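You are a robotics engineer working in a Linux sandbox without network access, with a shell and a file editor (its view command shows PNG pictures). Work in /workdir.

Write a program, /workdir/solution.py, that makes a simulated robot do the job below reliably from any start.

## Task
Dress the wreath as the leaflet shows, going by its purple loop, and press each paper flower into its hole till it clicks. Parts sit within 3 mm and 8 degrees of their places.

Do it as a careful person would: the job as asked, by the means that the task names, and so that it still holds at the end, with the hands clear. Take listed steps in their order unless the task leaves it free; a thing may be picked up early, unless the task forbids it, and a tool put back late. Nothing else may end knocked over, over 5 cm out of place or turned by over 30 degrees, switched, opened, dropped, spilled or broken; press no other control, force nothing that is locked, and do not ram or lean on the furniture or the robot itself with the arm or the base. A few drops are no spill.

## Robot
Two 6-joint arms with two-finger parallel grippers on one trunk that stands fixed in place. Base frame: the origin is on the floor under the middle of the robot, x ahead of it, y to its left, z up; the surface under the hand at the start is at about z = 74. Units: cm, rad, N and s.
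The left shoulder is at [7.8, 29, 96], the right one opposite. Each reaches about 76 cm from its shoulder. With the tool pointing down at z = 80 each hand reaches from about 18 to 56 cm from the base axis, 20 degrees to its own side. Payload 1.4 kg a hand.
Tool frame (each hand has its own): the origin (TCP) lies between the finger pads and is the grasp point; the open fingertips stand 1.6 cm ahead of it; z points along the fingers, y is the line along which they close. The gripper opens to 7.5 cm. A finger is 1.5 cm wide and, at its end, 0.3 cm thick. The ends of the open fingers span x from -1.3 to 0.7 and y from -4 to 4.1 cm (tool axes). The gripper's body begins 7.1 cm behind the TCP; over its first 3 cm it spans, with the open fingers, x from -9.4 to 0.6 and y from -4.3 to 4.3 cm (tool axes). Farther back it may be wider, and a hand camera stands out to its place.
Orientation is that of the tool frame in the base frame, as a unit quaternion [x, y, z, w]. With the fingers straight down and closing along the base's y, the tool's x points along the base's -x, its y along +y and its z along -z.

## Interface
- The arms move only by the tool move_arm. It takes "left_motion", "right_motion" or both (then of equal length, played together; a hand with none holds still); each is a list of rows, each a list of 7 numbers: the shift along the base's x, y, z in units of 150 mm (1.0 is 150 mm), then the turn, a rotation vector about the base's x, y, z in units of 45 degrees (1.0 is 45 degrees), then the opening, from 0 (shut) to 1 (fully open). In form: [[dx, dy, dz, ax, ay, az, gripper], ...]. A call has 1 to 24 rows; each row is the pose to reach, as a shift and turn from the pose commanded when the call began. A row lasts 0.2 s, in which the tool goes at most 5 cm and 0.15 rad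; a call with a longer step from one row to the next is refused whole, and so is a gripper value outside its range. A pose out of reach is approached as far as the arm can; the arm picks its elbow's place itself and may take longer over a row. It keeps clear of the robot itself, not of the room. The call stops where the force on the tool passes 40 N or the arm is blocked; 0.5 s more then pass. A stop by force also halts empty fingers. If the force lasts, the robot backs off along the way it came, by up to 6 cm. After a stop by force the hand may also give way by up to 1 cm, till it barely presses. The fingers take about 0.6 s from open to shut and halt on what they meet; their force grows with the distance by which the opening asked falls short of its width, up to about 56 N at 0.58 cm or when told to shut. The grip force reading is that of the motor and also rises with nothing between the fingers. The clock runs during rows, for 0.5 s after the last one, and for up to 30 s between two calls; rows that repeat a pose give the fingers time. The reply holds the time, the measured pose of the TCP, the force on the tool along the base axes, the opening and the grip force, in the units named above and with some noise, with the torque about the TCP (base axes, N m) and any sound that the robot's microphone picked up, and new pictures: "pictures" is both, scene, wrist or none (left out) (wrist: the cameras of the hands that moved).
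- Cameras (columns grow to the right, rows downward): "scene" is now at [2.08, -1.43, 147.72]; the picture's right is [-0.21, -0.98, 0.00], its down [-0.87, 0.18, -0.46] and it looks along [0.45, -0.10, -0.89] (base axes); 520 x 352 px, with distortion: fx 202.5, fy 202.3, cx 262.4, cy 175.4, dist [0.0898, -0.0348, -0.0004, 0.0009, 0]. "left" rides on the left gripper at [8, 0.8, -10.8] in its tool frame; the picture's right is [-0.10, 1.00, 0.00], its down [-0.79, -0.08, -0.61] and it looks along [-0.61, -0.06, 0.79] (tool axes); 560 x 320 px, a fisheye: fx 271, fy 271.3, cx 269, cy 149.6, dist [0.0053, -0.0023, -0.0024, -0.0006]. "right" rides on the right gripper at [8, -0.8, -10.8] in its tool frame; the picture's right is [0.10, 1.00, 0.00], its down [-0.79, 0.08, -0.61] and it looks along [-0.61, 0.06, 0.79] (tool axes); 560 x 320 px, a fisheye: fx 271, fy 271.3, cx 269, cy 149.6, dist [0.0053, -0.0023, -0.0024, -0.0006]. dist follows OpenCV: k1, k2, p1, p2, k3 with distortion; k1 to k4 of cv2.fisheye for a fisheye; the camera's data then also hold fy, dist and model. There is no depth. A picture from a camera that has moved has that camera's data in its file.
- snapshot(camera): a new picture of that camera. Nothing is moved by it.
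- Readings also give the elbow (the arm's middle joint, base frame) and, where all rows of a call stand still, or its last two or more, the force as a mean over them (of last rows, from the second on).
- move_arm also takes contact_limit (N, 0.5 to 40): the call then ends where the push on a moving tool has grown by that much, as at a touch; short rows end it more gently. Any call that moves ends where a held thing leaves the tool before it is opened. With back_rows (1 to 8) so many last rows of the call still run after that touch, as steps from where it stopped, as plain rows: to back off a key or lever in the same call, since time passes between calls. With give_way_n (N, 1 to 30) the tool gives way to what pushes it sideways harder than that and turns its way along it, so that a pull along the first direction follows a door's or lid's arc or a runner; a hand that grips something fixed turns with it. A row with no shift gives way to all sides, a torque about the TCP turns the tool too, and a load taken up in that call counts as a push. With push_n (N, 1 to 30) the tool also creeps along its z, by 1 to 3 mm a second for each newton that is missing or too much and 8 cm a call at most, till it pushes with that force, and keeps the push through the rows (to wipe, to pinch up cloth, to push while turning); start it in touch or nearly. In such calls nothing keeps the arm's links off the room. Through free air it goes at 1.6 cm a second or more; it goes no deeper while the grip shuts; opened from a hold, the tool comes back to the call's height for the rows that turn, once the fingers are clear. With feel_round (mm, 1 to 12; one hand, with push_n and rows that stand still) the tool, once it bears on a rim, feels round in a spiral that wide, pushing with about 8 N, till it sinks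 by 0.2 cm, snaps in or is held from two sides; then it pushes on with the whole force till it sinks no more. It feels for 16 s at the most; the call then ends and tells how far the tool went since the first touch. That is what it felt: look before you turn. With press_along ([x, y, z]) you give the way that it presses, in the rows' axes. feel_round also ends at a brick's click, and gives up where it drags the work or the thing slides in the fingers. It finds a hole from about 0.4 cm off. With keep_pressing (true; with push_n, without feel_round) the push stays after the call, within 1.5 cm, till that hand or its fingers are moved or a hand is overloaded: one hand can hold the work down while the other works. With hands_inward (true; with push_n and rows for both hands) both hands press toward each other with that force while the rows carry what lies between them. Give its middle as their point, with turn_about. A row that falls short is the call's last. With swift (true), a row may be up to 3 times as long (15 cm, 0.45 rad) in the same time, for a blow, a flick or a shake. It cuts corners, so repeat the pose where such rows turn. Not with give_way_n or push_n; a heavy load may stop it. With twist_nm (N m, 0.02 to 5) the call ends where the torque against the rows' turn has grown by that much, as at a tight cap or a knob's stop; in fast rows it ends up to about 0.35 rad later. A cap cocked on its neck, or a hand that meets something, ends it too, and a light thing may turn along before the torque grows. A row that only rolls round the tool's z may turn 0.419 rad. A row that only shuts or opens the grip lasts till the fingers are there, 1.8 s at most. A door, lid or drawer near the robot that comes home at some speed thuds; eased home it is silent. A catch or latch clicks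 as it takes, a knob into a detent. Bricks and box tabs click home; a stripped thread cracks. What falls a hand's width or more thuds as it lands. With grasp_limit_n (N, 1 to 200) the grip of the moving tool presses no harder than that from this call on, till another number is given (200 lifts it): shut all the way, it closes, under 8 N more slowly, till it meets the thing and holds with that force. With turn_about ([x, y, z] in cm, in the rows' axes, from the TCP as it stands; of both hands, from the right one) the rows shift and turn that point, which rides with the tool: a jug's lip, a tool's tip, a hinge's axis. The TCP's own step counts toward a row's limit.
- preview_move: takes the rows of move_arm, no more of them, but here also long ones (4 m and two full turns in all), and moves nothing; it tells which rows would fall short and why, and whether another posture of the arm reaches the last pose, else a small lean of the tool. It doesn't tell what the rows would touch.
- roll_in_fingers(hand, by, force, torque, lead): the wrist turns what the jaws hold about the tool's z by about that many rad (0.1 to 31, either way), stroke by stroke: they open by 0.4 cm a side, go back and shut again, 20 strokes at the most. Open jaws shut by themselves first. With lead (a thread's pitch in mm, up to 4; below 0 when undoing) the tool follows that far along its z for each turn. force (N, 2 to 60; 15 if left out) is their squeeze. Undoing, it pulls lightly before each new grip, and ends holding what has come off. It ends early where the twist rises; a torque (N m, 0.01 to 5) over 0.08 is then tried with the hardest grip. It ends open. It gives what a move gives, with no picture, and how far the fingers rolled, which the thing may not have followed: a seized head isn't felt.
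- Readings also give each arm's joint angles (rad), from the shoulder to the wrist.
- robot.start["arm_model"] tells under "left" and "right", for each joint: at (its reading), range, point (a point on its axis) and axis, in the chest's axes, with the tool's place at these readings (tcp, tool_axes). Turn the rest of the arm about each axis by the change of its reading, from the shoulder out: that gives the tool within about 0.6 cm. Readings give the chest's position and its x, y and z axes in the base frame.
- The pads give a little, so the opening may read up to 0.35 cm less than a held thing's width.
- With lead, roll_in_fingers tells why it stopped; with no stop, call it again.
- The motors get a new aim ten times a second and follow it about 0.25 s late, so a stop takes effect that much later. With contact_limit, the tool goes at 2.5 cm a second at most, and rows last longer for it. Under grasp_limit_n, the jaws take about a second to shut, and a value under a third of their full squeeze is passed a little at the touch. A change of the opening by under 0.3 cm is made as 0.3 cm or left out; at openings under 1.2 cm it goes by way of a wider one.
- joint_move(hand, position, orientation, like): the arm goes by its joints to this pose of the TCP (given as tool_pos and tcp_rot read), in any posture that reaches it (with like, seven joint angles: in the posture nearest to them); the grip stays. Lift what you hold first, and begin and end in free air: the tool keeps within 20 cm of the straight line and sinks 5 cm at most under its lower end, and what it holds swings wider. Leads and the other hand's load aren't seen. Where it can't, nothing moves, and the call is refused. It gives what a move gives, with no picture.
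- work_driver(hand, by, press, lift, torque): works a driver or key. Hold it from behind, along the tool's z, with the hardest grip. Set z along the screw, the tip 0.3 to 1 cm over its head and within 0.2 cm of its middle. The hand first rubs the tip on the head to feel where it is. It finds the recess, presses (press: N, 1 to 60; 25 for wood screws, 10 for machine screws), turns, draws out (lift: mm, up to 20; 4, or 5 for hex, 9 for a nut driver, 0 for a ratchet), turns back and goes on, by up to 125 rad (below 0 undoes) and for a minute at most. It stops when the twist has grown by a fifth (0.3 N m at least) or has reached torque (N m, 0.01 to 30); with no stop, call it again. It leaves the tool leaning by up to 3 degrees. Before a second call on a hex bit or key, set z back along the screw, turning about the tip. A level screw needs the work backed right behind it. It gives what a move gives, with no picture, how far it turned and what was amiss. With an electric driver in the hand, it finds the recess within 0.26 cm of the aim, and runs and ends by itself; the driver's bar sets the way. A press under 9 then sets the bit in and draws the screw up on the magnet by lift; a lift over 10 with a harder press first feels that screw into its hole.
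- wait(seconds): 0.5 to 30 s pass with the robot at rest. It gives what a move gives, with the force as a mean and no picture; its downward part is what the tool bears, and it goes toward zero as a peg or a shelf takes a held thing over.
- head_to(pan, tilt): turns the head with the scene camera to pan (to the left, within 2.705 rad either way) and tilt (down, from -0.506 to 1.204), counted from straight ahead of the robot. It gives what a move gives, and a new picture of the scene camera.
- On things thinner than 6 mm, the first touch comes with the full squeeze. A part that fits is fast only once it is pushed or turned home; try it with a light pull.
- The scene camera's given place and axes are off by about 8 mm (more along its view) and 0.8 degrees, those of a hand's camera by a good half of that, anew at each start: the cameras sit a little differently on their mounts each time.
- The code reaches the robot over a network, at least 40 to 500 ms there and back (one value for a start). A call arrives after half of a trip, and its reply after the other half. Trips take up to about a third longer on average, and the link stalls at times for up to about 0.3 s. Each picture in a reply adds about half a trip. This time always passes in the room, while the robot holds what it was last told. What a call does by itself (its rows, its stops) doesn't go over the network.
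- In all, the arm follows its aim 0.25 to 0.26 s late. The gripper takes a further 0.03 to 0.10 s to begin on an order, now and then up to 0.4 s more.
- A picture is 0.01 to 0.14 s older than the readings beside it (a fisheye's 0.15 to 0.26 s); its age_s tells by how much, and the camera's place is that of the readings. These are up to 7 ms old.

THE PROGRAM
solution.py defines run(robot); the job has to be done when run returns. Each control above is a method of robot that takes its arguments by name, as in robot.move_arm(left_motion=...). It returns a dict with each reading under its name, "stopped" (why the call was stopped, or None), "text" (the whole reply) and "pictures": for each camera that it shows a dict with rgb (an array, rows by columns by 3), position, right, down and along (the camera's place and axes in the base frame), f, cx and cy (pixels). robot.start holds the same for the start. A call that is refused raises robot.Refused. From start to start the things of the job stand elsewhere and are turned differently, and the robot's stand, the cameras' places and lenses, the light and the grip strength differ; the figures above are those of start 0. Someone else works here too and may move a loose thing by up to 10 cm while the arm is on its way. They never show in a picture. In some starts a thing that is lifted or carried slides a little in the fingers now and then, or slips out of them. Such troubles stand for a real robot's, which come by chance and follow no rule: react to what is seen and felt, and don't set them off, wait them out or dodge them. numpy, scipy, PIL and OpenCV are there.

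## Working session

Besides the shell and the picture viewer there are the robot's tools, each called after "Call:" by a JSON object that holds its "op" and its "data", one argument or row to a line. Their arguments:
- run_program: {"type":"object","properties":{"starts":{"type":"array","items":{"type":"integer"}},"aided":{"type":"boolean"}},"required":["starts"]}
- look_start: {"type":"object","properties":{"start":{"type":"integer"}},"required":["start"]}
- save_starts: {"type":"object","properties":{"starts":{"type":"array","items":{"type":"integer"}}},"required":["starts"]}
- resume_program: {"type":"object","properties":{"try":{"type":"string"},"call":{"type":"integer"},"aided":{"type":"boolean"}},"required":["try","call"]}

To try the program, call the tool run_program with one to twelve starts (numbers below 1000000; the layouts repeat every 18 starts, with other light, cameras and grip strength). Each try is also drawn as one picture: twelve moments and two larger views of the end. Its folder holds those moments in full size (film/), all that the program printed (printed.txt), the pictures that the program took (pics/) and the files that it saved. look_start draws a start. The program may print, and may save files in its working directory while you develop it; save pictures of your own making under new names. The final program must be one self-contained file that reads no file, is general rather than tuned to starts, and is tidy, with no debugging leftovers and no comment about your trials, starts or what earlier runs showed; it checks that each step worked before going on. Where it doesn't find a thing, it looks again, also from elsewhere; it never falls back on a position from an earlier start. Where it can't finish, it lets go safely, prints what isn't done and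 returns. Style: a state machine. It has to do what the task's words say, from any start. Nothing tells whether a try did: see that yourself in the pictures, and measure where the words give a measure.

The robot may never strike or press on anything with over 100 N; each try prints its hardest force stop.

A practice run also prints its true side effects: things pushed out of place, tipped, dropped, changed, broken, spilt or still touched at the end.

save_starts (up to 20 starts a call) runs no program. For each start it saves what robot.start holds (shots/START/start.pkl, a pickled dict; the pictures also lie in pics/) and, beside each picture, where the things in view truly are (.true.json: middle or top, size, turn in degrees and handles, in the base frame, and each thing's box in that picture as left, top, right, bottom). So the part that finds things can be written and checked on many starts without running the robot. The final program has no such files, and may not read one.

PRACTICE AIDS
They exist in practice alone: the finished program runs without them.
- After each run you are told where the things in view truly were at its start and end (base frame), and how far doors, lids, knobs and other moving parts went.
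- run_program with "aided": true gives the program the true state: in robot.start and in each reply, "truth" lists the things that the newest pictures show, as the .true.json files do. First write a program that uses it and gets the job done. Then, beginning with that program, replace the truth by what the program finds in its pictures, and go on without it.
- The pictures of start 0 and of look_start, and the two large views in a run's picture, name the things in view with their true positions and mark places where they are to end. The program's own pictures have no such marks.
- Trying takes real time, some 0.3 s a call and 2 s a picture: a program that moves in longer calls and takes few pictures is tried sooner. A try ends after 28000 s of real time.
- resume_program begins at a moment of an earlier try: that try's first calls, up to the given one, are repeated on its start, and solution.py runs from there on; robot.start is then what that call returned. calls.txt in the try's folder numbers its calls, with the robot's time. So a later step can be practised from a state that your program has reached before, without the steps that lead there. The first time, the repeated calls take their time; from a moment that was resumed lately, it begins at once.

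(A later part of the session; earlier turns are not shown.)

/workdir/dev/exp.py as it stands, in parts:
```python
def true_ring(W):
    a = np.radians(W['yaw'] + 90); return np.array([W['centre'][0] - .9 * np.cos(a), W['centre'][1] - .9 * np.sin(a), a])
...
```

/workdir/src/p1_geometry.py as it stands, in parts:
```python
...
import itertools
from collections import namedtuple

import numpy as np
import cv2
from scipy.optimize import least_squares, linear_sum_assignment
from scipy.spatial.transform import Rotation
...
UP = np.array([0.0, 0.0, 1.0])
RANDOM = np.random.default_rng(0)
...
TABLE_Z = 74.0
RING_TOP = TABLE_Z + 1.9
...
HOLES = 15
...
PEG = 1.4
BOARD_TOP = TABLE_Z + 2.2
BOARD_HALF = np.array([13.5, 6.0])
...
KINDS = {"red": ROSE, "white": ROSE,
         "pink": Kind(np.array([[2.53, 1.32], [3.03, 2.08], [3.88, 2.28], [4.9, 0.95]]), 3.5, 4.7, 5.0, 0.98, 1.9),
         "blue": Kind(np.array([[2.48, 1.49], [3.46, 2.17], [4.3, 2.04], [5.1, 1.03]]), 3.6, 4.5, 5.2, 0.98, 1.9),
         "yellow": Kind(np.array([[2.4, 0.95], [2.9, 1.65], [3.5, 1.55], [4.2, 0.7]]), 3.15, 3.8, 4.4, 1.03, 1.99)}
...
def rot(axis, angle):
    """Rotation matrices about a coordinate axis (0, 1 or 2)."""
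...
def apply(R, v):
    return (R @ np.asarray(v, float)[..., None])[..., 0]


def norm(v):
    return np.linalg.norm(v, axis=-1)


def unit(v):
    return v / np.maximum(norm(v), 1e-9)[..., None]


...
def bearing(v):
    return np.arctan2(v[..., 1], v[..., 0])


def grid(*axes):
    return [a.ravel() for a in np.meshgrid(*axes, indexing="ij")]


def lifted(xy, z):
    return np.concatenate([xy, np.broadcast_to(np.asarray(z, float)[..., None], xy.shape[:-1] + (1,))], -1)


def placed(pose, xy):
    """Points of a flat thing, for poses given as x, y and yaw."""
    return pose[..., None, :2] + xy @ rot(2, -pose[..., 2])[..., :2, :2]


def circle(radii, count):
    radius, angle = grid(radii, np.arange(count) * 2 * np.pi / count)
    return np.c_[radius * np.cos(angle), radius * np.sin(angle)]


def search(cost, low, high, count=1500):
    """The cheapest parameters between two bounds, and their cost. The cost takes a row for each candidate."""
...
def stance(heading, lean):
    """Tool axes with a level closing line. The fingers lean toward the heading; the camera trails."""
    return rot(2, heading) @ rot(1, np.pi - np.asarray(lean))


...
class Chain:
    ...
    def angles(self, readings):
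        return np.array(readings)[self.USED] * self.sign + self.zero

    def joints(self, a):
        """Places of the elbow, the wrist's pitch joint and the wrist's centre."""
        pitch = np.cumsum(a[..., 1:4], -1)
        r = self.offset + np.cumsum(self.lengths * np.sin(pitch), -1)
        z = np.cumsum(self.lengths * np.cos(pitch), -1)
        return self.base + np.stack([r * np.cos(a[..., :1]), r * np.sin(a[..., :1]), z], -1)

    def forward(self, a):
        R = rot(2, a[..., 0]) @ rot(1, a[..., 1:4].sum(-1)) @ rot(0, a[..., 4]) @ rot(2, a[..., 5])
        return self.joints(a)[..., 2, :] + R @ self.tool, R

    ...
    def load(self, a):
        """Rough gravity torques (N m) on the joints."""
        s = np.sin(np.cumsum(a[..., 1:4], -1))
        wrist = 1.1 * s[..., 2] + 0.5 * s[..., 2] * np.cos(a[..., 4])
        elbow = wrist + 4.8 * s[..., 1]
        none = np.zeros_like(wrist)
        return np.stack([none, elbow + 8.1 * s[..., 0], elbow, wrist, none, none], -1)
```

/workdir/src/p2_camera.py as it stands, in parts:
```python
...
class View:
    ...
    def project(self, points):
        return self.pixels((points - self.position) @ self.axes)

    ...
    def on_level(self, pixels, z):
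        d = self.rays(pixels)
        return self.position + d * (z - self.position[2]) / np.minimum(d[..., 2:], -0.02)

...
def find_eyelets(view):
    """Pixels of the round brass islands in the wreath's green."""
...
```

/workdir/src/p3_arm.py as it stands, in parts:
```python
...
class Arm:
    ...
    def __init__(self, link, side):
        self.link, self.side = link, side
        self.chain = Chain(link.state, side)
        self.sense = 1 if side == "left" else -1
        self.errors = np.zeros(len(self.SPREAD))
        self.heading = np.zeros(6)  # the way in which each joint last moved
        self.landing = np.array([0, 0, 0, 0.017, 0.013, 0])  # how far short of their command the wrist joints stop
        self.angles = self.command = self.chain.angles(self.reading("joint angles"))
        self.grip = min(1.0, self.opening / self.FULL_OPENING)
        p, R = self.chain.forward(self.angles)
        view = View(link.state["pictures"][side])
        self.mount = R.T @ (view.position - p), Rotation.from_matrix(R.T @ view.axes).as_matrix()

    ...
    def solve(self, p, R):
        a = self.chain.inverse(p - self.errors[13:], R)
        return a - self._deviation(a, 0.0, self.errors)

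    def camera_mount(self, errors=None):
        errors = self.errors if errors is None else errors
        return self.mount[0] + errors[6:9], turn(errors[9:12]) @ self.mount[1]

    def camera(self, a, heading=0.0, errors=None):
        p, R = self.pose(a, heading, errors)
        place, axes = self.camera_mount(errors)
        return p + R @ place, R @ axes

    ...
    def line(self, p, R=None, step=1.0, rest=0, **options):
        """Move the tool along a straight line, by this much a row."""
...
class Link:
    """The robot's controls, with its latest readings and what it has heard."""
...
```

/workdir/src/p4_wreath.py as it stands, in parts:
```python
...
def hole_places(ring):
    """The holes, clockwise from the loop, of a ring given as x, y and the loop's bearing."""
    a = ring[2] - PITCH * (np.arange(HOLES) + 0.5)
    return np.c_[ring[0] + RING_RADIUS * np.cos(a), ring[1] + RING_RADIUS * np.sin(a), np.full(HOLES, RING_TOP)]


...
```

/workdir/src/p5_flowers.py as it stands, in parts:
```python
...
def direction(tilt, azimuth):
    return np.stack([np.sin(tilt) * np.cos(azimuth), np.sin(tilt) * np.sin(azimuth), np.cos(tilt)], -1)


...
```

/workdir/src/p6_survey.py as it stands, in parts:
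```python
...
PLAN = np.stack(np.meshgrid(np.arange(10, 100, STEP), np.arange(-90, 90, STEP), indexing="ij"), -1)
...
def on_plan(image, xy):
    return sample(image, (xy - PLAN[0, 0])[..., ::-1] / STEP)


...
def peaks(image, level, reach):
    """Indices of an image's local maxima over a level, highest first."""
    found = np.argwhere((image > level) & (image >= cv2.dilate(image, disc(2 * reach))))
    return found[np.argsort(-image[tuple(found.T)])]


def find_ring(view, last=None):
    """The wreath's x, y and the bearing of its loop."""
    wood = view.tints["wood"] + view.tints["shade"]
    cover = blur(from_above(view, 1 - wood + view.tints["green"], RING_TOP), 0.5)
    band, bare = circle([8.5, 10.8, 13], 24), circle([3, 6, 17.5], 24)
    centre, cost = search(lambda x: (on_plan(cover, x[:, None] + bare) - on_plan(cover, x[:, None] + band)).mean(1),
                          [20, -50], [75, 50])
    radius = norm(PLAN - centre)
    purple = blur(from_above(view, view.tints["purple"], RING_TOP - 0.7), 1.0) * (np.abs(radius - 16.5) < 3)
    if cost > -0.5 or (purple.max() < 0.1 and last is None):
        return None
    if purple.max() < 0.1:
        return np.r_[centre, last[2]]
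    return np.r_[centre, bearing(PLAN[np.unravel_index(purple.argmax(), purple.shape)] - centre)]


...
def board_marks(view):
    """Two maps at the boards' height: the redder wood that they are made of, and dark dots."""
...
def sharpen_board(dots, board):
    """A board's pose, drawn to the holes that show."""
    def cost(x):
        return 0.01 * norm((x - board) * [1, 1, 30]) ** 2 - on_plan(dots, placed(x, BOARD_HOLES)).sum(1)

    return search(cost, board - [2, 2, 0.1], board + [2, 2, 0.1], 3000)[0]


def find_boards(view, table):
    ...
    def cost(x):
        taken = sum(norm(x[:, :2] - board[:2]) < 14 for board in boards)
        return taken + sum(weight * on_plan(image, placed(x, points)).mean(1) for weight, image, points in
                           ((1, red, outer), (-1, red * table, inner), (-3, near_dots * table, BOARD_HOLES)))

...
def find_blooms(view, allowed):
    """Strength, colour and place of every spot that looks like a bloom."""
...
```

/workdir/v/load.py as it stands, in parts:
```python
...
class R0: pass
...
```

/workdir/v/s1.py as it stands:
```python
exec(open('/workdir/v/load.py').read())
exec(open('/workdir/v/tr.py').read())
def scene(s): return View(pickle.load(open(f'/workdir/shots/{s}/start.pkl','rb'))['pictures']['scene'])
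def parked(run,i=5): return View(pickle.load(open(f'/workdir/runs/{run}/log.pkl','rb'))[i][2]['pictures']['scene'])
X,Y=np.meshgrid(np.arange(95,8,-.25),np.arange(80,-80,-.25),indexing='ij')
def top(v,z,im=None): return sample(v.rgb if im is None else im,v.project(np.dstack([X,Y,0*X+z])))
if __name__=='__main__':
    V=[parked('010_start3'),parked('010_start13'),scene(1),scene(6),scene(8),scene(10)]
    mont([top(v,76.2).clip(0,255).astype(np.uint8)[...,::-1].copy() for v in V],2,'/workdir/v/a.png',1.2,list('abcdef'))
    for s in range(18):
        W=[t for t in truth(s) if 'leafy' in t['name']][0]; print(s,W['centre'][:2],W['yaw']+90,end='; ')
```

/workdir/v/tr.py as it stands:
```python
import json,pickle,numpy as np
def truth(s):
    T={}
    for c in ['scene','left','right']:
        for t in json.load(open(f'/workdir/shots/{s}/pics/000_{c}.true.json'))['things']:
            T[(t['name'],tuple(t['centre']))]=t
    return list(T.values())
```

View /workdir/v/a.png

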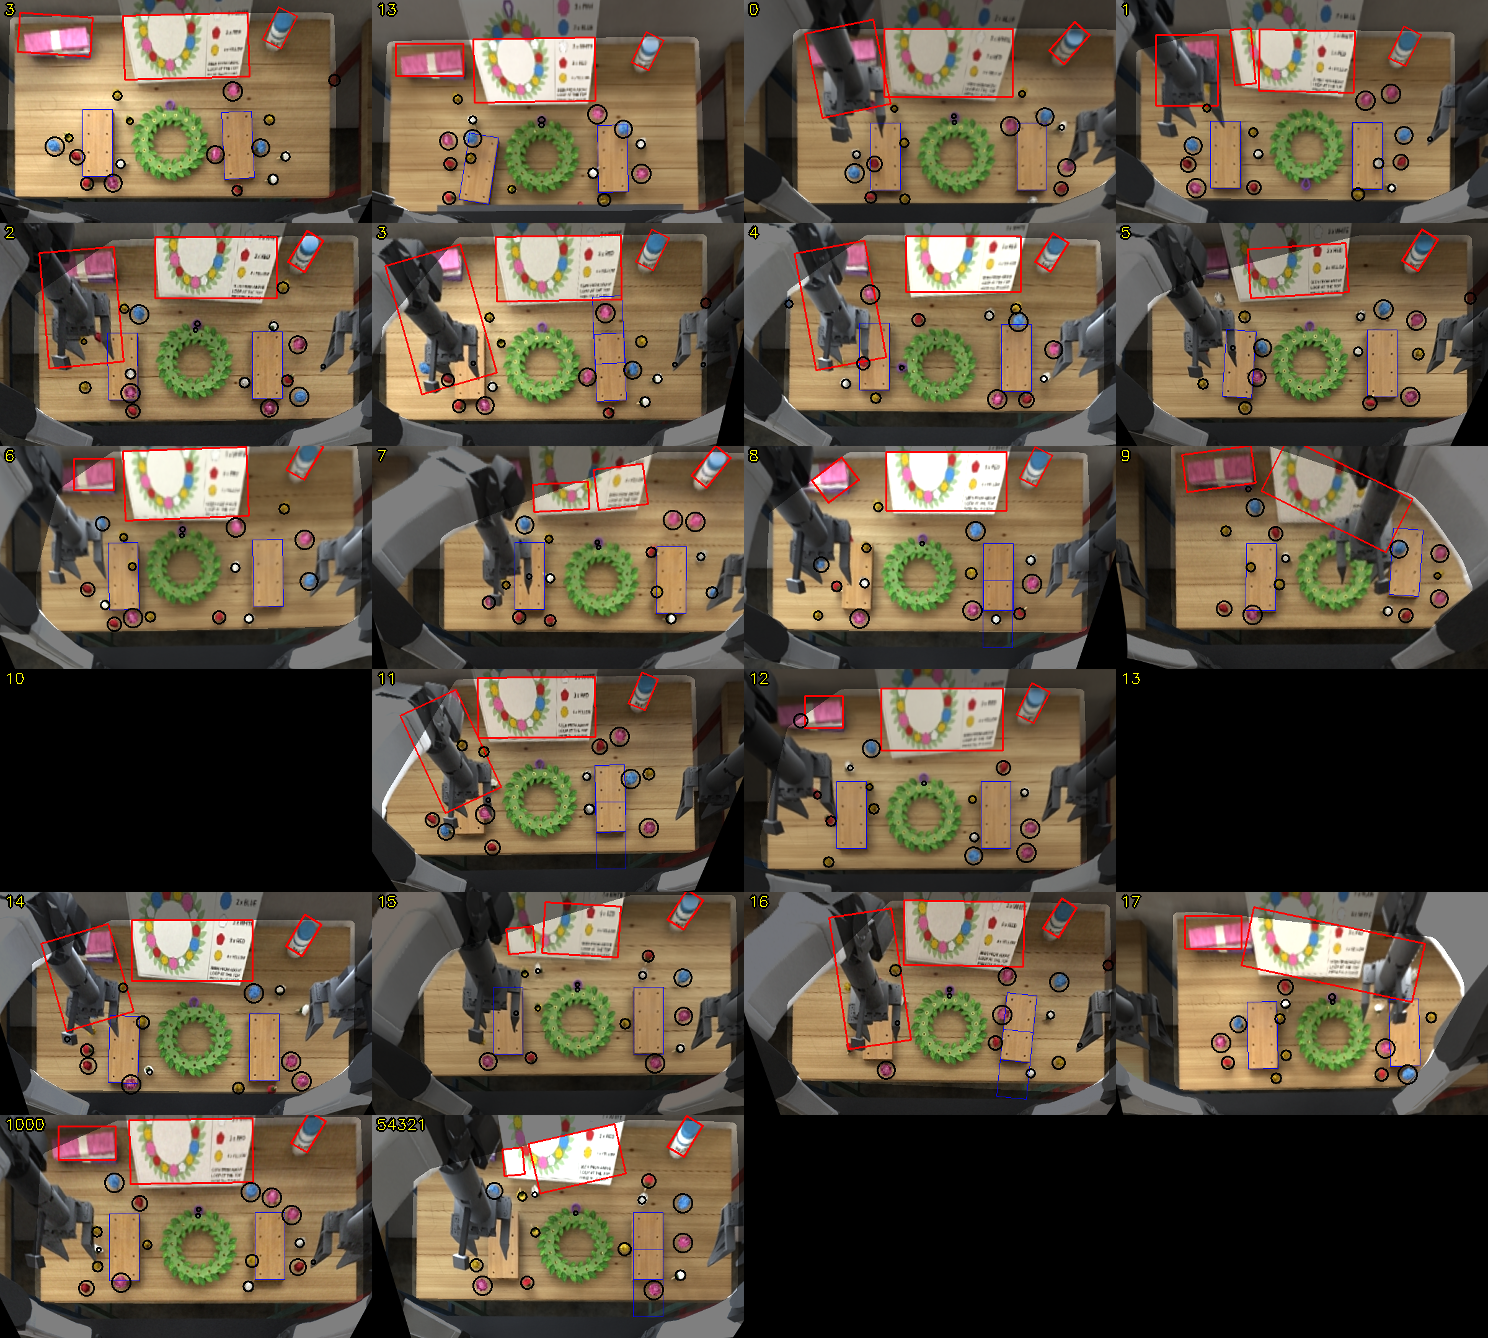

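```bash
cd /workdir; python3 - <<'E'
p='src/p6_survey.py'; s=open(p).read()
s=s.replace("taken = sum(norm(x[:, :2] - board[:2]) < 14 for board in boards)","taken = sum(9 * (norm(x[:, :2] - board[:2]) < 24) for board in boards)")
s=s.replace('''    return np.r_[centre, bearing(PLAN[np.unravel_index(purple.argmax(), purple.shape)] - centre)]
''','''    near = norm(PLAN - PLAN[tuple(peaks(purple, 0, 1)[0])]) < 4
    return np.r_[centre, bearing(purple[near] @ (PLAN[near] - centre))]
''')
open(p,'w').write(s)
p='src/p1_geometry.py'; s=open(p).read()
s=s.replace("from collections import namedtuple\n","from collections import namedtuple\nfrom dataclasses import dataclass\n").replace("least_squares, linear_sum_assignment","least_squares")
open(p,'w').write(s)
E
cat > src/p7_world.py <<'E'


# ---------------------------------------------------------------- what is known of the table

@dataclass(eq=False)
class Flower:
    """A flower on the table, or in the tool's frame while it is held."""

    colour: str
    waist: np.ndarray  # the middle of its widest ring
    axis: np.ndarray = None  # from peg to bloom; None till a hand's camera has seen it
    tries: int = 0

    @property
    def kind(self):
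        return KINDS[self.colour]

    @property
    def tip(self):
        return self.waist - self.kind.waist * self.axis

    def distance(self, points):
        kind, d = self.kind, points - self.waist
        if self.axis is None:
            return norm(d) - kind.width / 2 - 0.4
        along = d @ self.axis
        out = norm(d - along[..., None] * self.axis)
        return np.minimum(beyond(out - kind.width / 2 + 0.8, np.abs(along - 0.25) - 0.2) - 0.8,
                          beyond(out - 0.6, np.abs(along + kind.waist / 2) - kind.waist / 2))


def beyond(*past):
    """Distance from a block, given how far a point lies past each of its bounds."""
    past = np.stack(past, -1)
    return norm(np.maximum(past, 0)) + np.minimum(past.max(-1), 0)


def box_distance(box, points):
    q = np.abs((points[..., :2] - box[:2]) @ rot(2, box[2])[:2, :2]) - box[3:5]
    return beyond(q[..., 0], q[..., 1], points[..., 2] - box[5])


def body_distance(points):
    """Distance from the plate that carries the arms, and from their shoulders."""
    x, y, z = points[..., 0], np.abs(points[..., 1]), points[..., 2]
    return np.minimum(beyond(x - 16.3, y - 42, z - 87.3), beyond(np.hypot(x - 6, y - 30) - 6, z - 102))


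def resting_height(kind, tilt):
    """Height of a flower's waist over a level on which it rests at this tilt."""
    out, along = kind.width / 2 * np.abs(np.sin(tilt)), np.cos(tilt)
    return np.max([kind.waist * along, out, 0.85 * out - (kind.height - kind.waist) * along], 0)


class World:
    """Where the wreath, the flowers and the other things are."""

    def __init__(self):
        self.ring = self.pattern = self.table = self.allowed = None
        self.boxes, self.boards, self.flowers, self.decoys = [], [], [], []
        self.seated = set()

    @property
    def holes(self):
        return hole_places(self.ring)

    def free_holes(self, colour):
        return [k for k in range(HOLES) if self.pattern[k] == colour and k not in self.seated]

    def in_hole(self, k):
        return Flower(self.pattern[k], self.holes[k] + (KINDS[self.pattern[k]].waist - PEG) * UP, UP)

    def missing(self):
        return HOLES - len(self.seated) - len(self.flowers)

    def ground(self, xy):
        """Height of the table or of the board under these points."""
        level = np.full(xy.shape[:-1], TABLE_Z)
        for board in self.boards:
            level[box_distance(np.r_[board, BOARD_HALF, 1], lifted(xy, 0)) < 0] = BOARD_TOP
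        return level

    def distance(self, points):
        """Distance from the nearest thing on the table, exact up to a few cm."""
        gap = points[..., 2] - TABLE_Z
        for box in self.boxes:
            gap = np.minimum(gap, box_distance(box, points) - 1)
        low = points[..., 2] < TABLE_Z + 10
        points, least = points[low], gap[low]
        ring = beyond(np.abs(norm(points[:, :2] - self.ring[:2]) - 11.5) - 4, points[:, 2] - RING_TOP - 0.1)
        loop = np.r_[placed(self.ring, np.array([[16.5, 0]]))[0], self.ring[2], 2, 2, RING_TOP - 0.4]
        for box in [loop] + [np.r_[board, BOARD_HALF, BOARD_TOP] for board in self.boards]:
            least = np.minimum(least, box_distance(box, points))
        for flower in self.flowers + [self.in_hole(k) for k in self.seated]:
            near = (np.abs(points[:, 0] - flower.waist[0]) < 8) & (np.abs(points[:, 1] - flower.waist[1]) < 8)
            least[near] = np.minimum(least[near], flower.distance(points[near]))
        gap[low] = np.minimum(least, ring)
        return gap

    def note_blooms(self, view):
        """Bring the loose flowers up to date. Those that the scene camera misses give way to new ones."""
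        seated = [self.in_hole(k) for k in self.seated]
        ranks = {flower: 9 if view.arm else 0.2 for flower in self.flowers}
        unseen = list(self.flowers)
        for strength, colour, place in find_blooms(view, self.allowed):
            def offset(flower):
                return norm(view.on_level(view.project(flower.waist), place[2]) - place) + 9 * (flower.colour != colour)

            if any(offset(flower) < 2 for flower in seated) or sum(norm(decoy - place) < 2 for decoy in self.decoys) > 1:
                continue
            flower = min(unseen, key=offset, default=None)
            if flower and offset(flower) < 3:
                unseen.remove(flower)
                if offset(flower) > 1.5:
                    flower.axis = None
            else:
                flower = Flower(colour, place)
            if flower.axis is None:
                flower.waist = place
            ranks[flower] = max(ranks.get(flower, 0), strength)
        ranked = sorted(ranks, key=ranks.get, reverse=True)
        self.flowers = [flower for colour in KINDS
                        for flower in [f for f in ranked if f.colour == colour][:len(self.free_holes(colour))]]

    def note_boards(self, view):
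        dots = board_marks(view)[1]
        self.boards = [sharpen_board(dots, board) for board in self.boards]

    def note_eyelets(self, view, k):
        """Fit the ring to the eyelets in a close view. Gives the place of one hole, or None if the ring is elsewhere."""
        seen = view.on_level(find_eyelets(view), RING_TOP)
        seen = seen[norm(seen - view.position) < 32]
        free = np.array([j for j in range(HOLES) if j not in self.seated])
        numbers = free[norm(seen[:, None] - self.holes[free]).argmin(1)]
        near = norm(seen - self.holes[numbers]) < 2
        if near.sum() <= (~near).sum():
            return None
        seen, numbers, before = seen[near], numbers[near], self.ring
        self.ring = least_squares(lambda x: np.r_[(hole_places(x)[numbers] - seen).ravel() / 0.2, (x - before) * [1, 1, 15]],
                                  before, loss="soft_l1").x
        offsets = seen - self.holes[numbers]
        weights = (norm(offsets) < 0.6) / (1 + norm(seen - self.holes[k]) ** 2) + 1e-6
        return self.holes[k] + weights @ offsets / weights.sum()
E
cat > src/p8_plan.py <<'E'


# ---------------------------------------------------------------- planning

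# The hand as balls. A finger's rows are x, z and radius; the palm's are x, y, z and radius.
FINGER = np.array([[0.5, 1.4, 0.2], [-0.3, 1.4, 0.2], [0.45, 0, 0.35], [-1.3, 0, 0.35], [0.3, -1.5, 0.55], [-1.2, -1.5, 0.55],
                   [-2.7, -1.5, 0.55], [0.1, -3.2, 0.75], [-2.1, -3.2, 0.75], [-4.1, -3.2, 0.75], [0, -5.5, 0.9],
                   [-3, -5.5, 0.9], [-6.2, -5.5, 0.9]])
PALM = np.array([[x, y, -8.5, 1.8] for x in (-0.8, -4.4, -7.8) for y in (-3, 3)] + [[-4.4, 0, -16.6, 4], [3.5, 0, -12, 1.3]])

# Costs have no unit: a comfortable pose costs about 1.
HOPELESS = 16
DETOUR = 6  # laying a flower down to take it anew
SLANTS = np.radians(np.arange(20, 57, 6))  # angles between the fingers and a flower's axis at which its peg shows
HOVER = 5.5

Grasp = namedtuple("Grasp", "p R opening cost numbers")


def balls(arm, a, p, R, opening):
    """Centres and radii of balls that fill the hand and the wrist."""
    parts = np.vstack([np.c_[FINGER[:, 0], side * FINGER[:, 2], FINGER[:, 1:]] for side in (1, -1)]
                      + [PALM, [8.7, 0.8 * arm.sense, -11.7, 2.3]])
    sides = np.r_[np.repeat([1, -1], len(FINGER)), np.zeros(len(PALM) + 1)]
    local = parts[:, :3] + np.asarray(opening)[..., None, None] / 2 * np.outer(sides, [0, 1, 0])
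    pitch_joint, wrist = np.moveaxis(arm.chain.joints(a)[..., 1:, :], -2, 0)
    motor = wrist - 5.5 * (rot(2, a[..., 0]) @ rot(1, a[..., 1:4].sum(-1)))[..., 0]
    centres = np.concatenate([p[..., None, :] + local @ np.swapaxes(R, -1, -2), np.stack([motor, pitch_joint], -2)], -2)
    return centres, np.r_[parts[:, 3], 3.2, 4]


def pinch(gap, scale=0.35):
    """The cost of passing this close."""
    return np.exp(-np.maximum(gap, 0) / scale) + 2 * np.maximum(-gap, 0) / scale


def joint_cost(arm, a):
    room = np.minimum(a - arm.chain.limits[:, 0], arm.chain.limits[:, 1] - a) / [0.15, 0.15, 0.4, 0.15, 0.15, 0.15]
    return 3 * (np.clip(1 - room, 0, 1) ** 2).sum(-1) + HOPELESS * (room.min(-1) < 0.05) + np.maximum(-room, 0).sum(-1)


def body_cost(arm, a, opening, margin=0.0):
    """The robot keeps clear of itself by its own readings, so these count here."""
    centres, radii = balls(arm, a, *arm.chain.forward(a), opening)
    return 4 * pinch((body_distance(centres) - radii).min(-1) - margin, 0.5)


def pose_cost(world, arm, p, R, opening, margin=0.0):
    """How hard these poses are to reach, and how close to other things they bring the hand."""
    a = arm.solve(p, R)
    cost = joint_cost(arm, a) + 2 * norm(arm.pose(a)[0] - p)
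    for failed in arm.failures:
        cost += 4 * np.exp(-norm(a - failed) ** 2 / 0.1)
    near = cost < 2 * HOPELESS
    a, opening = a[near], np.broadcast_to(opening, cost.shape)[near]
    centres, radii = balls(arm, a, p[near], R[near], opening)
    cost[near] += 0.7 * pinch(world.distance(centres) - radii - margin).sum(-1) + body_cost(arm, a, opening, margin)
    return np.where(near, cost, cost + HOPELESS)


def sight_cost(world, target, eye, reaches, width):
    """What stands between a camera and what it is to see."""
    points = target[..., None, :] + np.array(reaches)[:, None] * unit(eye - target)[..., None, :]
    return pinch(np.minimum(world.distance(points), body_distance(points)) - width).max(-1)


def plan_route(world, arm, goal, hold):
    """Angles on the way to a goal: straight through joint space, bowed where that would come too close."""
    def path(bow, t):
        return arm.angles + t[:, None] * (goal - arm.angles) + (4 * t * (1 - t))[:, None] * bow[..., None, :]

    def cost(bow):
        a = path(bow, np.linspace(0.04, 0.96, 14))
        p, R = arm.pose(a)
        centres, radii = balls(arm, a, p, R, arm.opening)
        gaps = (np.min([centres[..., 2] - TABLE_Z - 6] + [box_distance(box, centres) - 2 for box in world.boxes], 0) - radii).min(-1)
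        total = joint_cost(arm, a) + body_cost(arm, a, arm.opening, 1.0)
        if hold:
            tip = p + R @ hold.tip
            gaps = np.minimum(gaps, tip[..., 2] - TABLE_Z - 6)
            total += 0.3 * pinch(on_plan(world.table, tip[..., :2]) - 3, 2) + 0.1 * np.maximum(tip[..., 2] - TABLE_Z - 10, 0)
        return (total + 4 * pinch(gaps, 0.6)).mean(-1) + 2 * norm(bow)

    bow = np.zeros((1, 6))
    if cost(bow)[0] > 0.3:
        bow = np.vstack([bow, search(cost, [-0.3, -0.6, -0.6, -0.6, -0.5, -0.5], [0.3, 0.3, 0.6, 0.6, 0.5, 0.5], 300)[0]])
    bow = bow[cost(bow).argmin()]
    return path(bow, np.array([0.15, 0.35, 0.6, 0.85]) if bow.any() else np.zeros(0))


VIEW_BOUNDS = np.array([[-0.7, -0.9, -2, -0.35, -0.35, 14], [1.3, 0.9, 2, 0.35, -0.05, 40]])


def viewing(arm, target, x):
    """Tool poses and lines of sight for rows of pitch, swing, roll, the target's place in the picture and its range."""
    R = rot(2, bearing(target - arm.chain.base)) @ rot(1, np.pi - x[..., 0]) @ rot(0, x[..., 1]) @ rot(2, x[..., 2])
    place, axes = arm.camera_mount()
    ray = apply(R @ axes, unit(lifted(x[..., 3:5], 1)))
    return target - x[..., 5:] * ray - R @ place, R, ray


def view_cost(world, arm, p, R):
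    return pose_cost(world, arm, p, R, arm.FULL_OPENING, 1.5) + pinch((p + 1.6 * R[..., 2])[..., 2] - TABLE_Z - 8)


def plan_view(world, arm, target, distance, other_ray=None):
    """Angles for a look at a place: from above, or across an earlier line of sight."""
    def cost(x):
        p, R, ray = viewing(arm, target, x)
        aim = 3 * (1 + ray[:, 2]) if other_ray is None else 6 * (ray @ other_ray - 0.65) ** 2 + 6 * (ray[:, 2] + 0.75) ** 2
        return (view_cost(world, arm, p, R) + aim + ((x[:, 5] - distance) / 10) ** 2
                + sight_cost(world, target, target - ray, [5, 7, 10], 1.5) + 0.15 * norm(arm.solve(p, R) - arm.angles))

    return arm.solve(*viewing(arm, target, search(cost, *VIEW_BOUNDS)[0])[:2])


def plan_calibration(world, arm, count=7):
    """Angles for looks at the whole ring, as unlike each other as can be."""
    low, high = VIEW_BOUNDS * [0.8, 0.7, 0.8, 0.4, 1, 0] + [[0, 0, 0, 0, 0.08, 23], [0, 0, 0, 0, -0.15, 36]]
    p, R, ray = viewing(arm, lifted(world.ring[:2], RING_TOP), RANDOM.uniform(low, high, (4000, 6)))
    a = arm.solve(p, R)[(view_cost(world, arm, p, R) < 0.4) & (ray[:, 2] < -0.6) & (p[:, 2] > TABLE_Z + 11)]
    chosen = [a[norm(a - a.mean(0)).argmin()]]
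    while len(chosen) < count:
        chosen.append(a[norm((a[:, None] - np.array(chosen)) * [2, 2, 2, 1, 1, 0.7]).min(1).argmax()])
    return sorted(chosen, key=lambda angles: angles[5])


def holding(hold, heading, tilt=0.0):
    """Tool axes that tilt the held flower toward a heading, about the closing line."""
    side = unit([0, 1, 0] - hold.axis[1] * hold.axis)
    return rot(2, heading) @ rot(1, tilt) @ np.array([np.cross(side, hold.axis), side, hold.axis])


def plan_insertion(world, arm, hold):
    """The cost, the hole and the heading of the best way to set this flower into the wreath."""
    free = world.free_holes(hold.colour)
    numbers, heading = grid(free, np.radians(np.arange(0, 360, 4)))
    hole, R = world.holes[numbers], holding(hold, heading)
    p, opening = hole - PEG * UP - R @ hold.tip, hold.kind.width + 0.8
    above = arm.solve(p + (HOVER + PEG) * UP, R)
    sight = arm.camera_mount()[0] - hold.tip
    cost = (pose_cost(world, arm, p, R, opening) + 0.5 * joint_cost(arm, above) + 0.2 * (above[:, 4] ** 2 + above[:, 5] ** 2)
            + 0.7 * sight_cost(world, hole, hole + R @ sight, [3, 4, 5, 6.5], 0.3)
            + 0.5 * ((np.arccos(unit(sight) @ hold.axis) - 0.98) / 0.1) ** 2 + (hold.axis[1] / 0.3) ** 2)
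    other = next(other for other in arm.link.arms.values() if other is not arm)
    best = np.argmin(cost - 0.15 * np.maximum(norm(hole - other.chain.base) - 45, 0))  # leave it the holes that suit it
    return cost[best], numbers[best], heading[best]


def insertion_costs(world, arm, colour):
    """What setting a flower of this colour would cost, for each of the SLANTS."""
    holds = (Flower(colour, np.array([0, 0, 0.6]), direction(np.pi - slant, np.pi)) for slant in SLANTS)
    return np.array([plan_insertion(world, arm, hold)[0] for hold in holds])


def slant_of(axis):
    """The angle from the fingers to a held flower's peg, positive toward the camera."""
    return np.arctan2(-axis[..., 0], -axis[..., 2])


def detour_cost(outlook, kind, slant):
    """The cost of going on by way of the table: from most grips a flower can be laid on its peg, else on its side."""
    def laying(tilt):
        return np.minimum(np.abs(slant - tilt - 0.1), np.abs(slant + tilt - 0.1)) ** 2 / 0.3

    best = min(costs.min() for costs in outlook.values())
    return best + DETOUR + np.minimum(laying(kind.lying + 0.2), DETOUR / 2 + laying(kind.sideways))


def withdrawn(p, R):
    """Where the hand waits before it goes down to a pose."""
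    return p + 6.3 * unit(UP - R[..., 2])


def plan_grasp(world, arm, flower, outlook, near=None):
    """The best grasp, with what follows it. Its numbers are heading, lean, side tilt, opening, offset and depth."""
    def pose(x):
        R = rot(2, x[..., 0]) @ rot(0, x[..., 2]) @ rot(1, np.pi - x[..., 1])
        return flower.waist - apply(R[..., 1:], x[..., 4:]), R

    def cost(x):
        p, R = pose(x)
        axis = flower.axis @ R
        slant, above = slant_of(axis), arm.solve(withdrawn(p, R), R)
        rest = np.minimum(np.interp(slant, SLANTS, outlook[arm], 99, 99) + 99 * (np.abs(axis[:, 1]) > 0.4),
                          detour_cost(outlook, flower.kind, slant))
        return (pose_cost(world, arm, p, R, x[:, 3]) + 0.5 * (joint_cost(arm, above) + body_cost(arm, above, x[:, 3])) + rest
                + 6 * np.tanh(2 * axis[:, 1] ** 2) + 2 * x[:, 4] ** 2 + 3 * (x[:, 5] - 0.6) ** 2 + 2 * x[:, 2] ** 2)

    radial = bearing(flower.waist - arm.chain.base)
    low = np.array([radial - 2.5, -0.75, -0.4, flower.kind.width + 0.5, -0.6, 0.3])
    high = np.array([radial + 2.5, 1.05, 0.4, arm.FULL_OPENING, 0.6, 1.3])
    if near:
        reach = np.array([0.25, 0.15, 0.15, 2, 1, 1])
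        low, high = np.maximum(low, near.numbers - reach), np.minimum(high, near.numbers + reach)
    x, value = search(cost, low, high, 600 if near else 5000)
    return Grasp(*pose(x), x[3], value, x)


def plan_lay_down(world, arm, hold, outlook):
    """The cost and the pose of laying the held flower where it can be taken in a better grip."""
    kind = hold.kind

    def pose(x):
        R = holding(hold, x[..., 2], x[..., 3])
        level = world.ground(x[..., :2])
        waist = lifted(x[..., :2], level + resting_height(kind, x[..., 3]))
        p = waist - R @ hold.waist
        lowest = p[..., 2] + 1.6 * R[..., 2, 2] - 0.7 * np.abs(R[..., 2, 0]) - 3 * np.abs(R[..., 2, 1])
        return p + np.maximum(level + 0.3 - lowest, 0.1)[..., None] * UP, R, level

    def cost(x):
        p, R, level = pose(x)
        on_peg = np.abs(x[:, 3]) < 1.45
        tilt = np.where(on_peg, kind.lying, kind.sideways)
        waist = lifted(x[:, :2], level + resting_height(kind, tilt))
        around = lifted(x[:, None, :2] + circle([0.1, 3.6], 8), level[:, None] + 1.5)
        uneven = np.abs(world.distance(around) - 1.5).sum(1) + pinch(on_plan(world.table, x[:, :2]) - 5, 1.5) * 3
        slant = np.where(on_peg, x[:, 4], kind.sideways - 0.3)
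        again = stance(x[:, 2] + np.pi * (x[:, 3] < 0), slant - tilt)
        rest = np.min([pose_cost(world, taker, waist - 0.8 * again[..., 2], again, kind.width + 2)
                       + np.where(on_peg, np.interp(slant, SLANTS, costs), DETOUR + costs.min())
                       for taker, costs in outlook.items()], 0)
        return (pose_cost(world, arm, p, R, kind.width + 1.2) + 0.5 * joint_cost(arm, arm.solve(p + 6 * UP, R)) + rest + uneven
                + ((np.abs(x[:, 3]) - tilt) / 0.2) ** 2 + 0.015 * norm(p - arm.pose()[0]))

    x0, y0 = arm.chain.base[:2]
    slant, found = slant_of(hold.axis), []
    for sign in (1, -1):
        tilts = np.clip(np.sort(sign * (slant - np.array([-0.7, 0.9]))), 0.6, 2.2)
        if np.ptp(tilts) > 0.05:
            tilts = np.sort(sign * tilts)
            found.append(search(cost, [20, y0 - 55, -np.pi, tilts[0], SLANTS[0]], [x0 + 58, y0 + 55, np.pi, tilts[1], SLANTS[-1]], 12000))
    x, value = min(found, key=lambda result: result[1])
    return value, *pose(x)[:2]
E
python3 - <<'E'
p='/workdir/src/p3_arm.py'; s=open(p).read()
s=s.replace("        self.angles = self.command = self.chain","        self.failures = []  # angles at which something went wrong\n        self.angles = self.command = self.chain")
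open(p,'w').write(s)
E
cat > v/s5.py <<'E'
exec(open('/workdir/v/s1.py').read().split("if __name__")[0])
import time
exec(open('/workdir/dev/exp.py').read())
PAT="yellow pink white red blue yellow white pink yellow red pink yellow white blue red".split()
SV=pickle.load(open('/workdir/v/survey.pkl','rb'))
def make(s):
    r=R0(); r.start=pickle.load(open(f'/workdir/shots/{s}/start.pkl','rb')); link=Link(r); w=World(); T=truth(s)
    w.ring=true_ring([t for t in T if 'leafy' in t['name']][0]); w.pattern=PAT
    w.boxes=[np.array([w.ring[0]+37,w.ring[1]-2,0,12,22,108])]
    return link,w,T
if __name__=='__main__':
  for s in (0,4,6,7,8,13):
    link,w,T=make(s); print(s,w.ring); t0=time.time()
    for case in ('empty','full'):
        for side,arm in link.arms.items():
            out=[]
            for k in range(15):
                w.seated=set(range(15))-{k} if case=='full' else set()
                w.free_holes=lambda c:[k]
                out.append(min(99,insertion_costs(w,arm,PAT[k]).min()))
            print(f'  {case:5} {side:5}',' '.join('%4.1f'%o for o in out))
    print(time.time()-t0)
E
python3 v/s5.py
```

```text
0 [ 38.2  -11.93   0.03]
  empty left   1.0  0.8  1.3  0.5  0.2  0.5  0.2  0.2  0.5  0.2  0.2  0.5  0.2  0.2  0.2
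  empty right  0.5  0.2  0.2  0.2  0.2  0.6  0.3  0.3  0.5  0.2  0.2  0.5  0.2  0.2  0.2
  full  left   5.8  7.1 10.0  3.4  1.6  3.4  2.5  0.7  1.7  2.3  0.9  2.3  0.5  0.6  2.5
  full  right  2.7  0.9  0.8  1.3  0.5  3.2  1.0  1.0  4.0  2.4  1.2  3.7  1.3  1.8  1.3
1.5603148937225342
4 [43.83 -5.    1.61]
  empty left   0.5  0.2  0.2  0.2  0.4  0.9  0.4  0.2  0.5  0.2  0.2  0.5  0.2  0.2  0.2
  empty right  0.5  0.2  0.2  0.2  0.2  0.5  0.2  0.2  0.5  0.2  0.2  0.5  0.2  0.2  0.2
  full  left   1.1  0.5  1.6  4.0  3.3 10.5  3.4  1.7  2.0  2.4  0.7  1.7  1.1  0.8  1.3
  full  right  2.5  1.7  2.8  3.6  0.9  1.3  1.5  0.5  1.2  1.2  1.1  3.4  0.7  1.0  2.1
1.5302534103393555
6 [50.7   1.87  0.03]
  empty left   1.1  1.3  0.5  0.4  0.2  0.5  0.2  0.2  0.5  0.2  0.2  0.5  0.2  0.2  0.4
  empty right  1.0  0.2  0.2  0.2  0.2  0.5  0.2  0.2  0.5  0.2  0.2  0.9  1.5  1.8  1.5
  full  left   8.4 10.0  5.5  2.5  1.1  1.7  2.1  0.7  1.9  0.7  0.7  2.2  0.5  1.1  3.8
  full  right  7.1  1.9  0.7  1.3  0.5  1.4  0.8  1.0  3.3  0.7  1.7  5.2  6.9 13.7  9.1
1.3206534385681152
7 [ 46.7  -17.96   0.07]
  empty left  24.9 39.7 39.9 38.0  9.6  2.8  0.4  0.2  0.5  0.2  0.2  0.5  0.2  1.5  3.9
  empty right  0.5  0.2  0.2  0.2  0.2  0.5  0.2  0.2  0.5  0.2  0.2  0.5  0.2  0.2  0.2
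  full  left  43.6 51.3 53.7 47.2 16.3  6.8  3.2  0.7  1.7  0.9  0.8  2.3  0.5  2.4  8.3
  full  right  4.2  1.0  0.8  1.3  0.4  1.2  1.2  1.1  3.4  0.7  1.1  3.6  1.1  1.7  2.3
1.5486960411071777
8 [48.2   5.38 -0.09]
  empty left   0.5  0.2  0.2  0.2  0.2  0.5  0.2  0.2  0.5  0.2  0.2  0.5  0.2  0.2  0.2
  empty right  0.9  0.2  0.2  0.2  0.2  0.5  0.2  0.2  0.5  0.2  0.5  2.0  1.7  1.9  1.5
  full  left   5.9  2.4  2.8  2.4  0.8  1.6  2.0  0.8  1.9  0.6  0.6  2.2  0.6  0.9  3.3
  full  right  6.8  0.8  0.7  1.3  0.5  1.5  0.8  0.9  3.3  0.8  2.0  7.7  9.0 12.9  7.9
1.4961168766021729
13 [38.8  7.2  0. ]
  empty left   0.5  0.2  0.2  0.2  0.2  0.5  0.2  0.2  0.5  0.2  0.2  0.5  0.2  0.2  0.2
  empty right  0.5  0.2  0.2  0.2  0.2  0.5  0.2  0.2  0.5  0.2  0.2  0.5  0.3  0.3  0.2
  full  left   1.9  1.8  2.2  2.3  0.9  2.5  2.7  0.7  1.9  2.1  0.7  2.3  0.6  0.8  1.7
  full  right  3.0  0.7  0.6  1.2  0.6  2.6  0.8  1.0  3.9  1.8  1.6  4.0  3.1  3.2  3.5
1.8988001346588135
```

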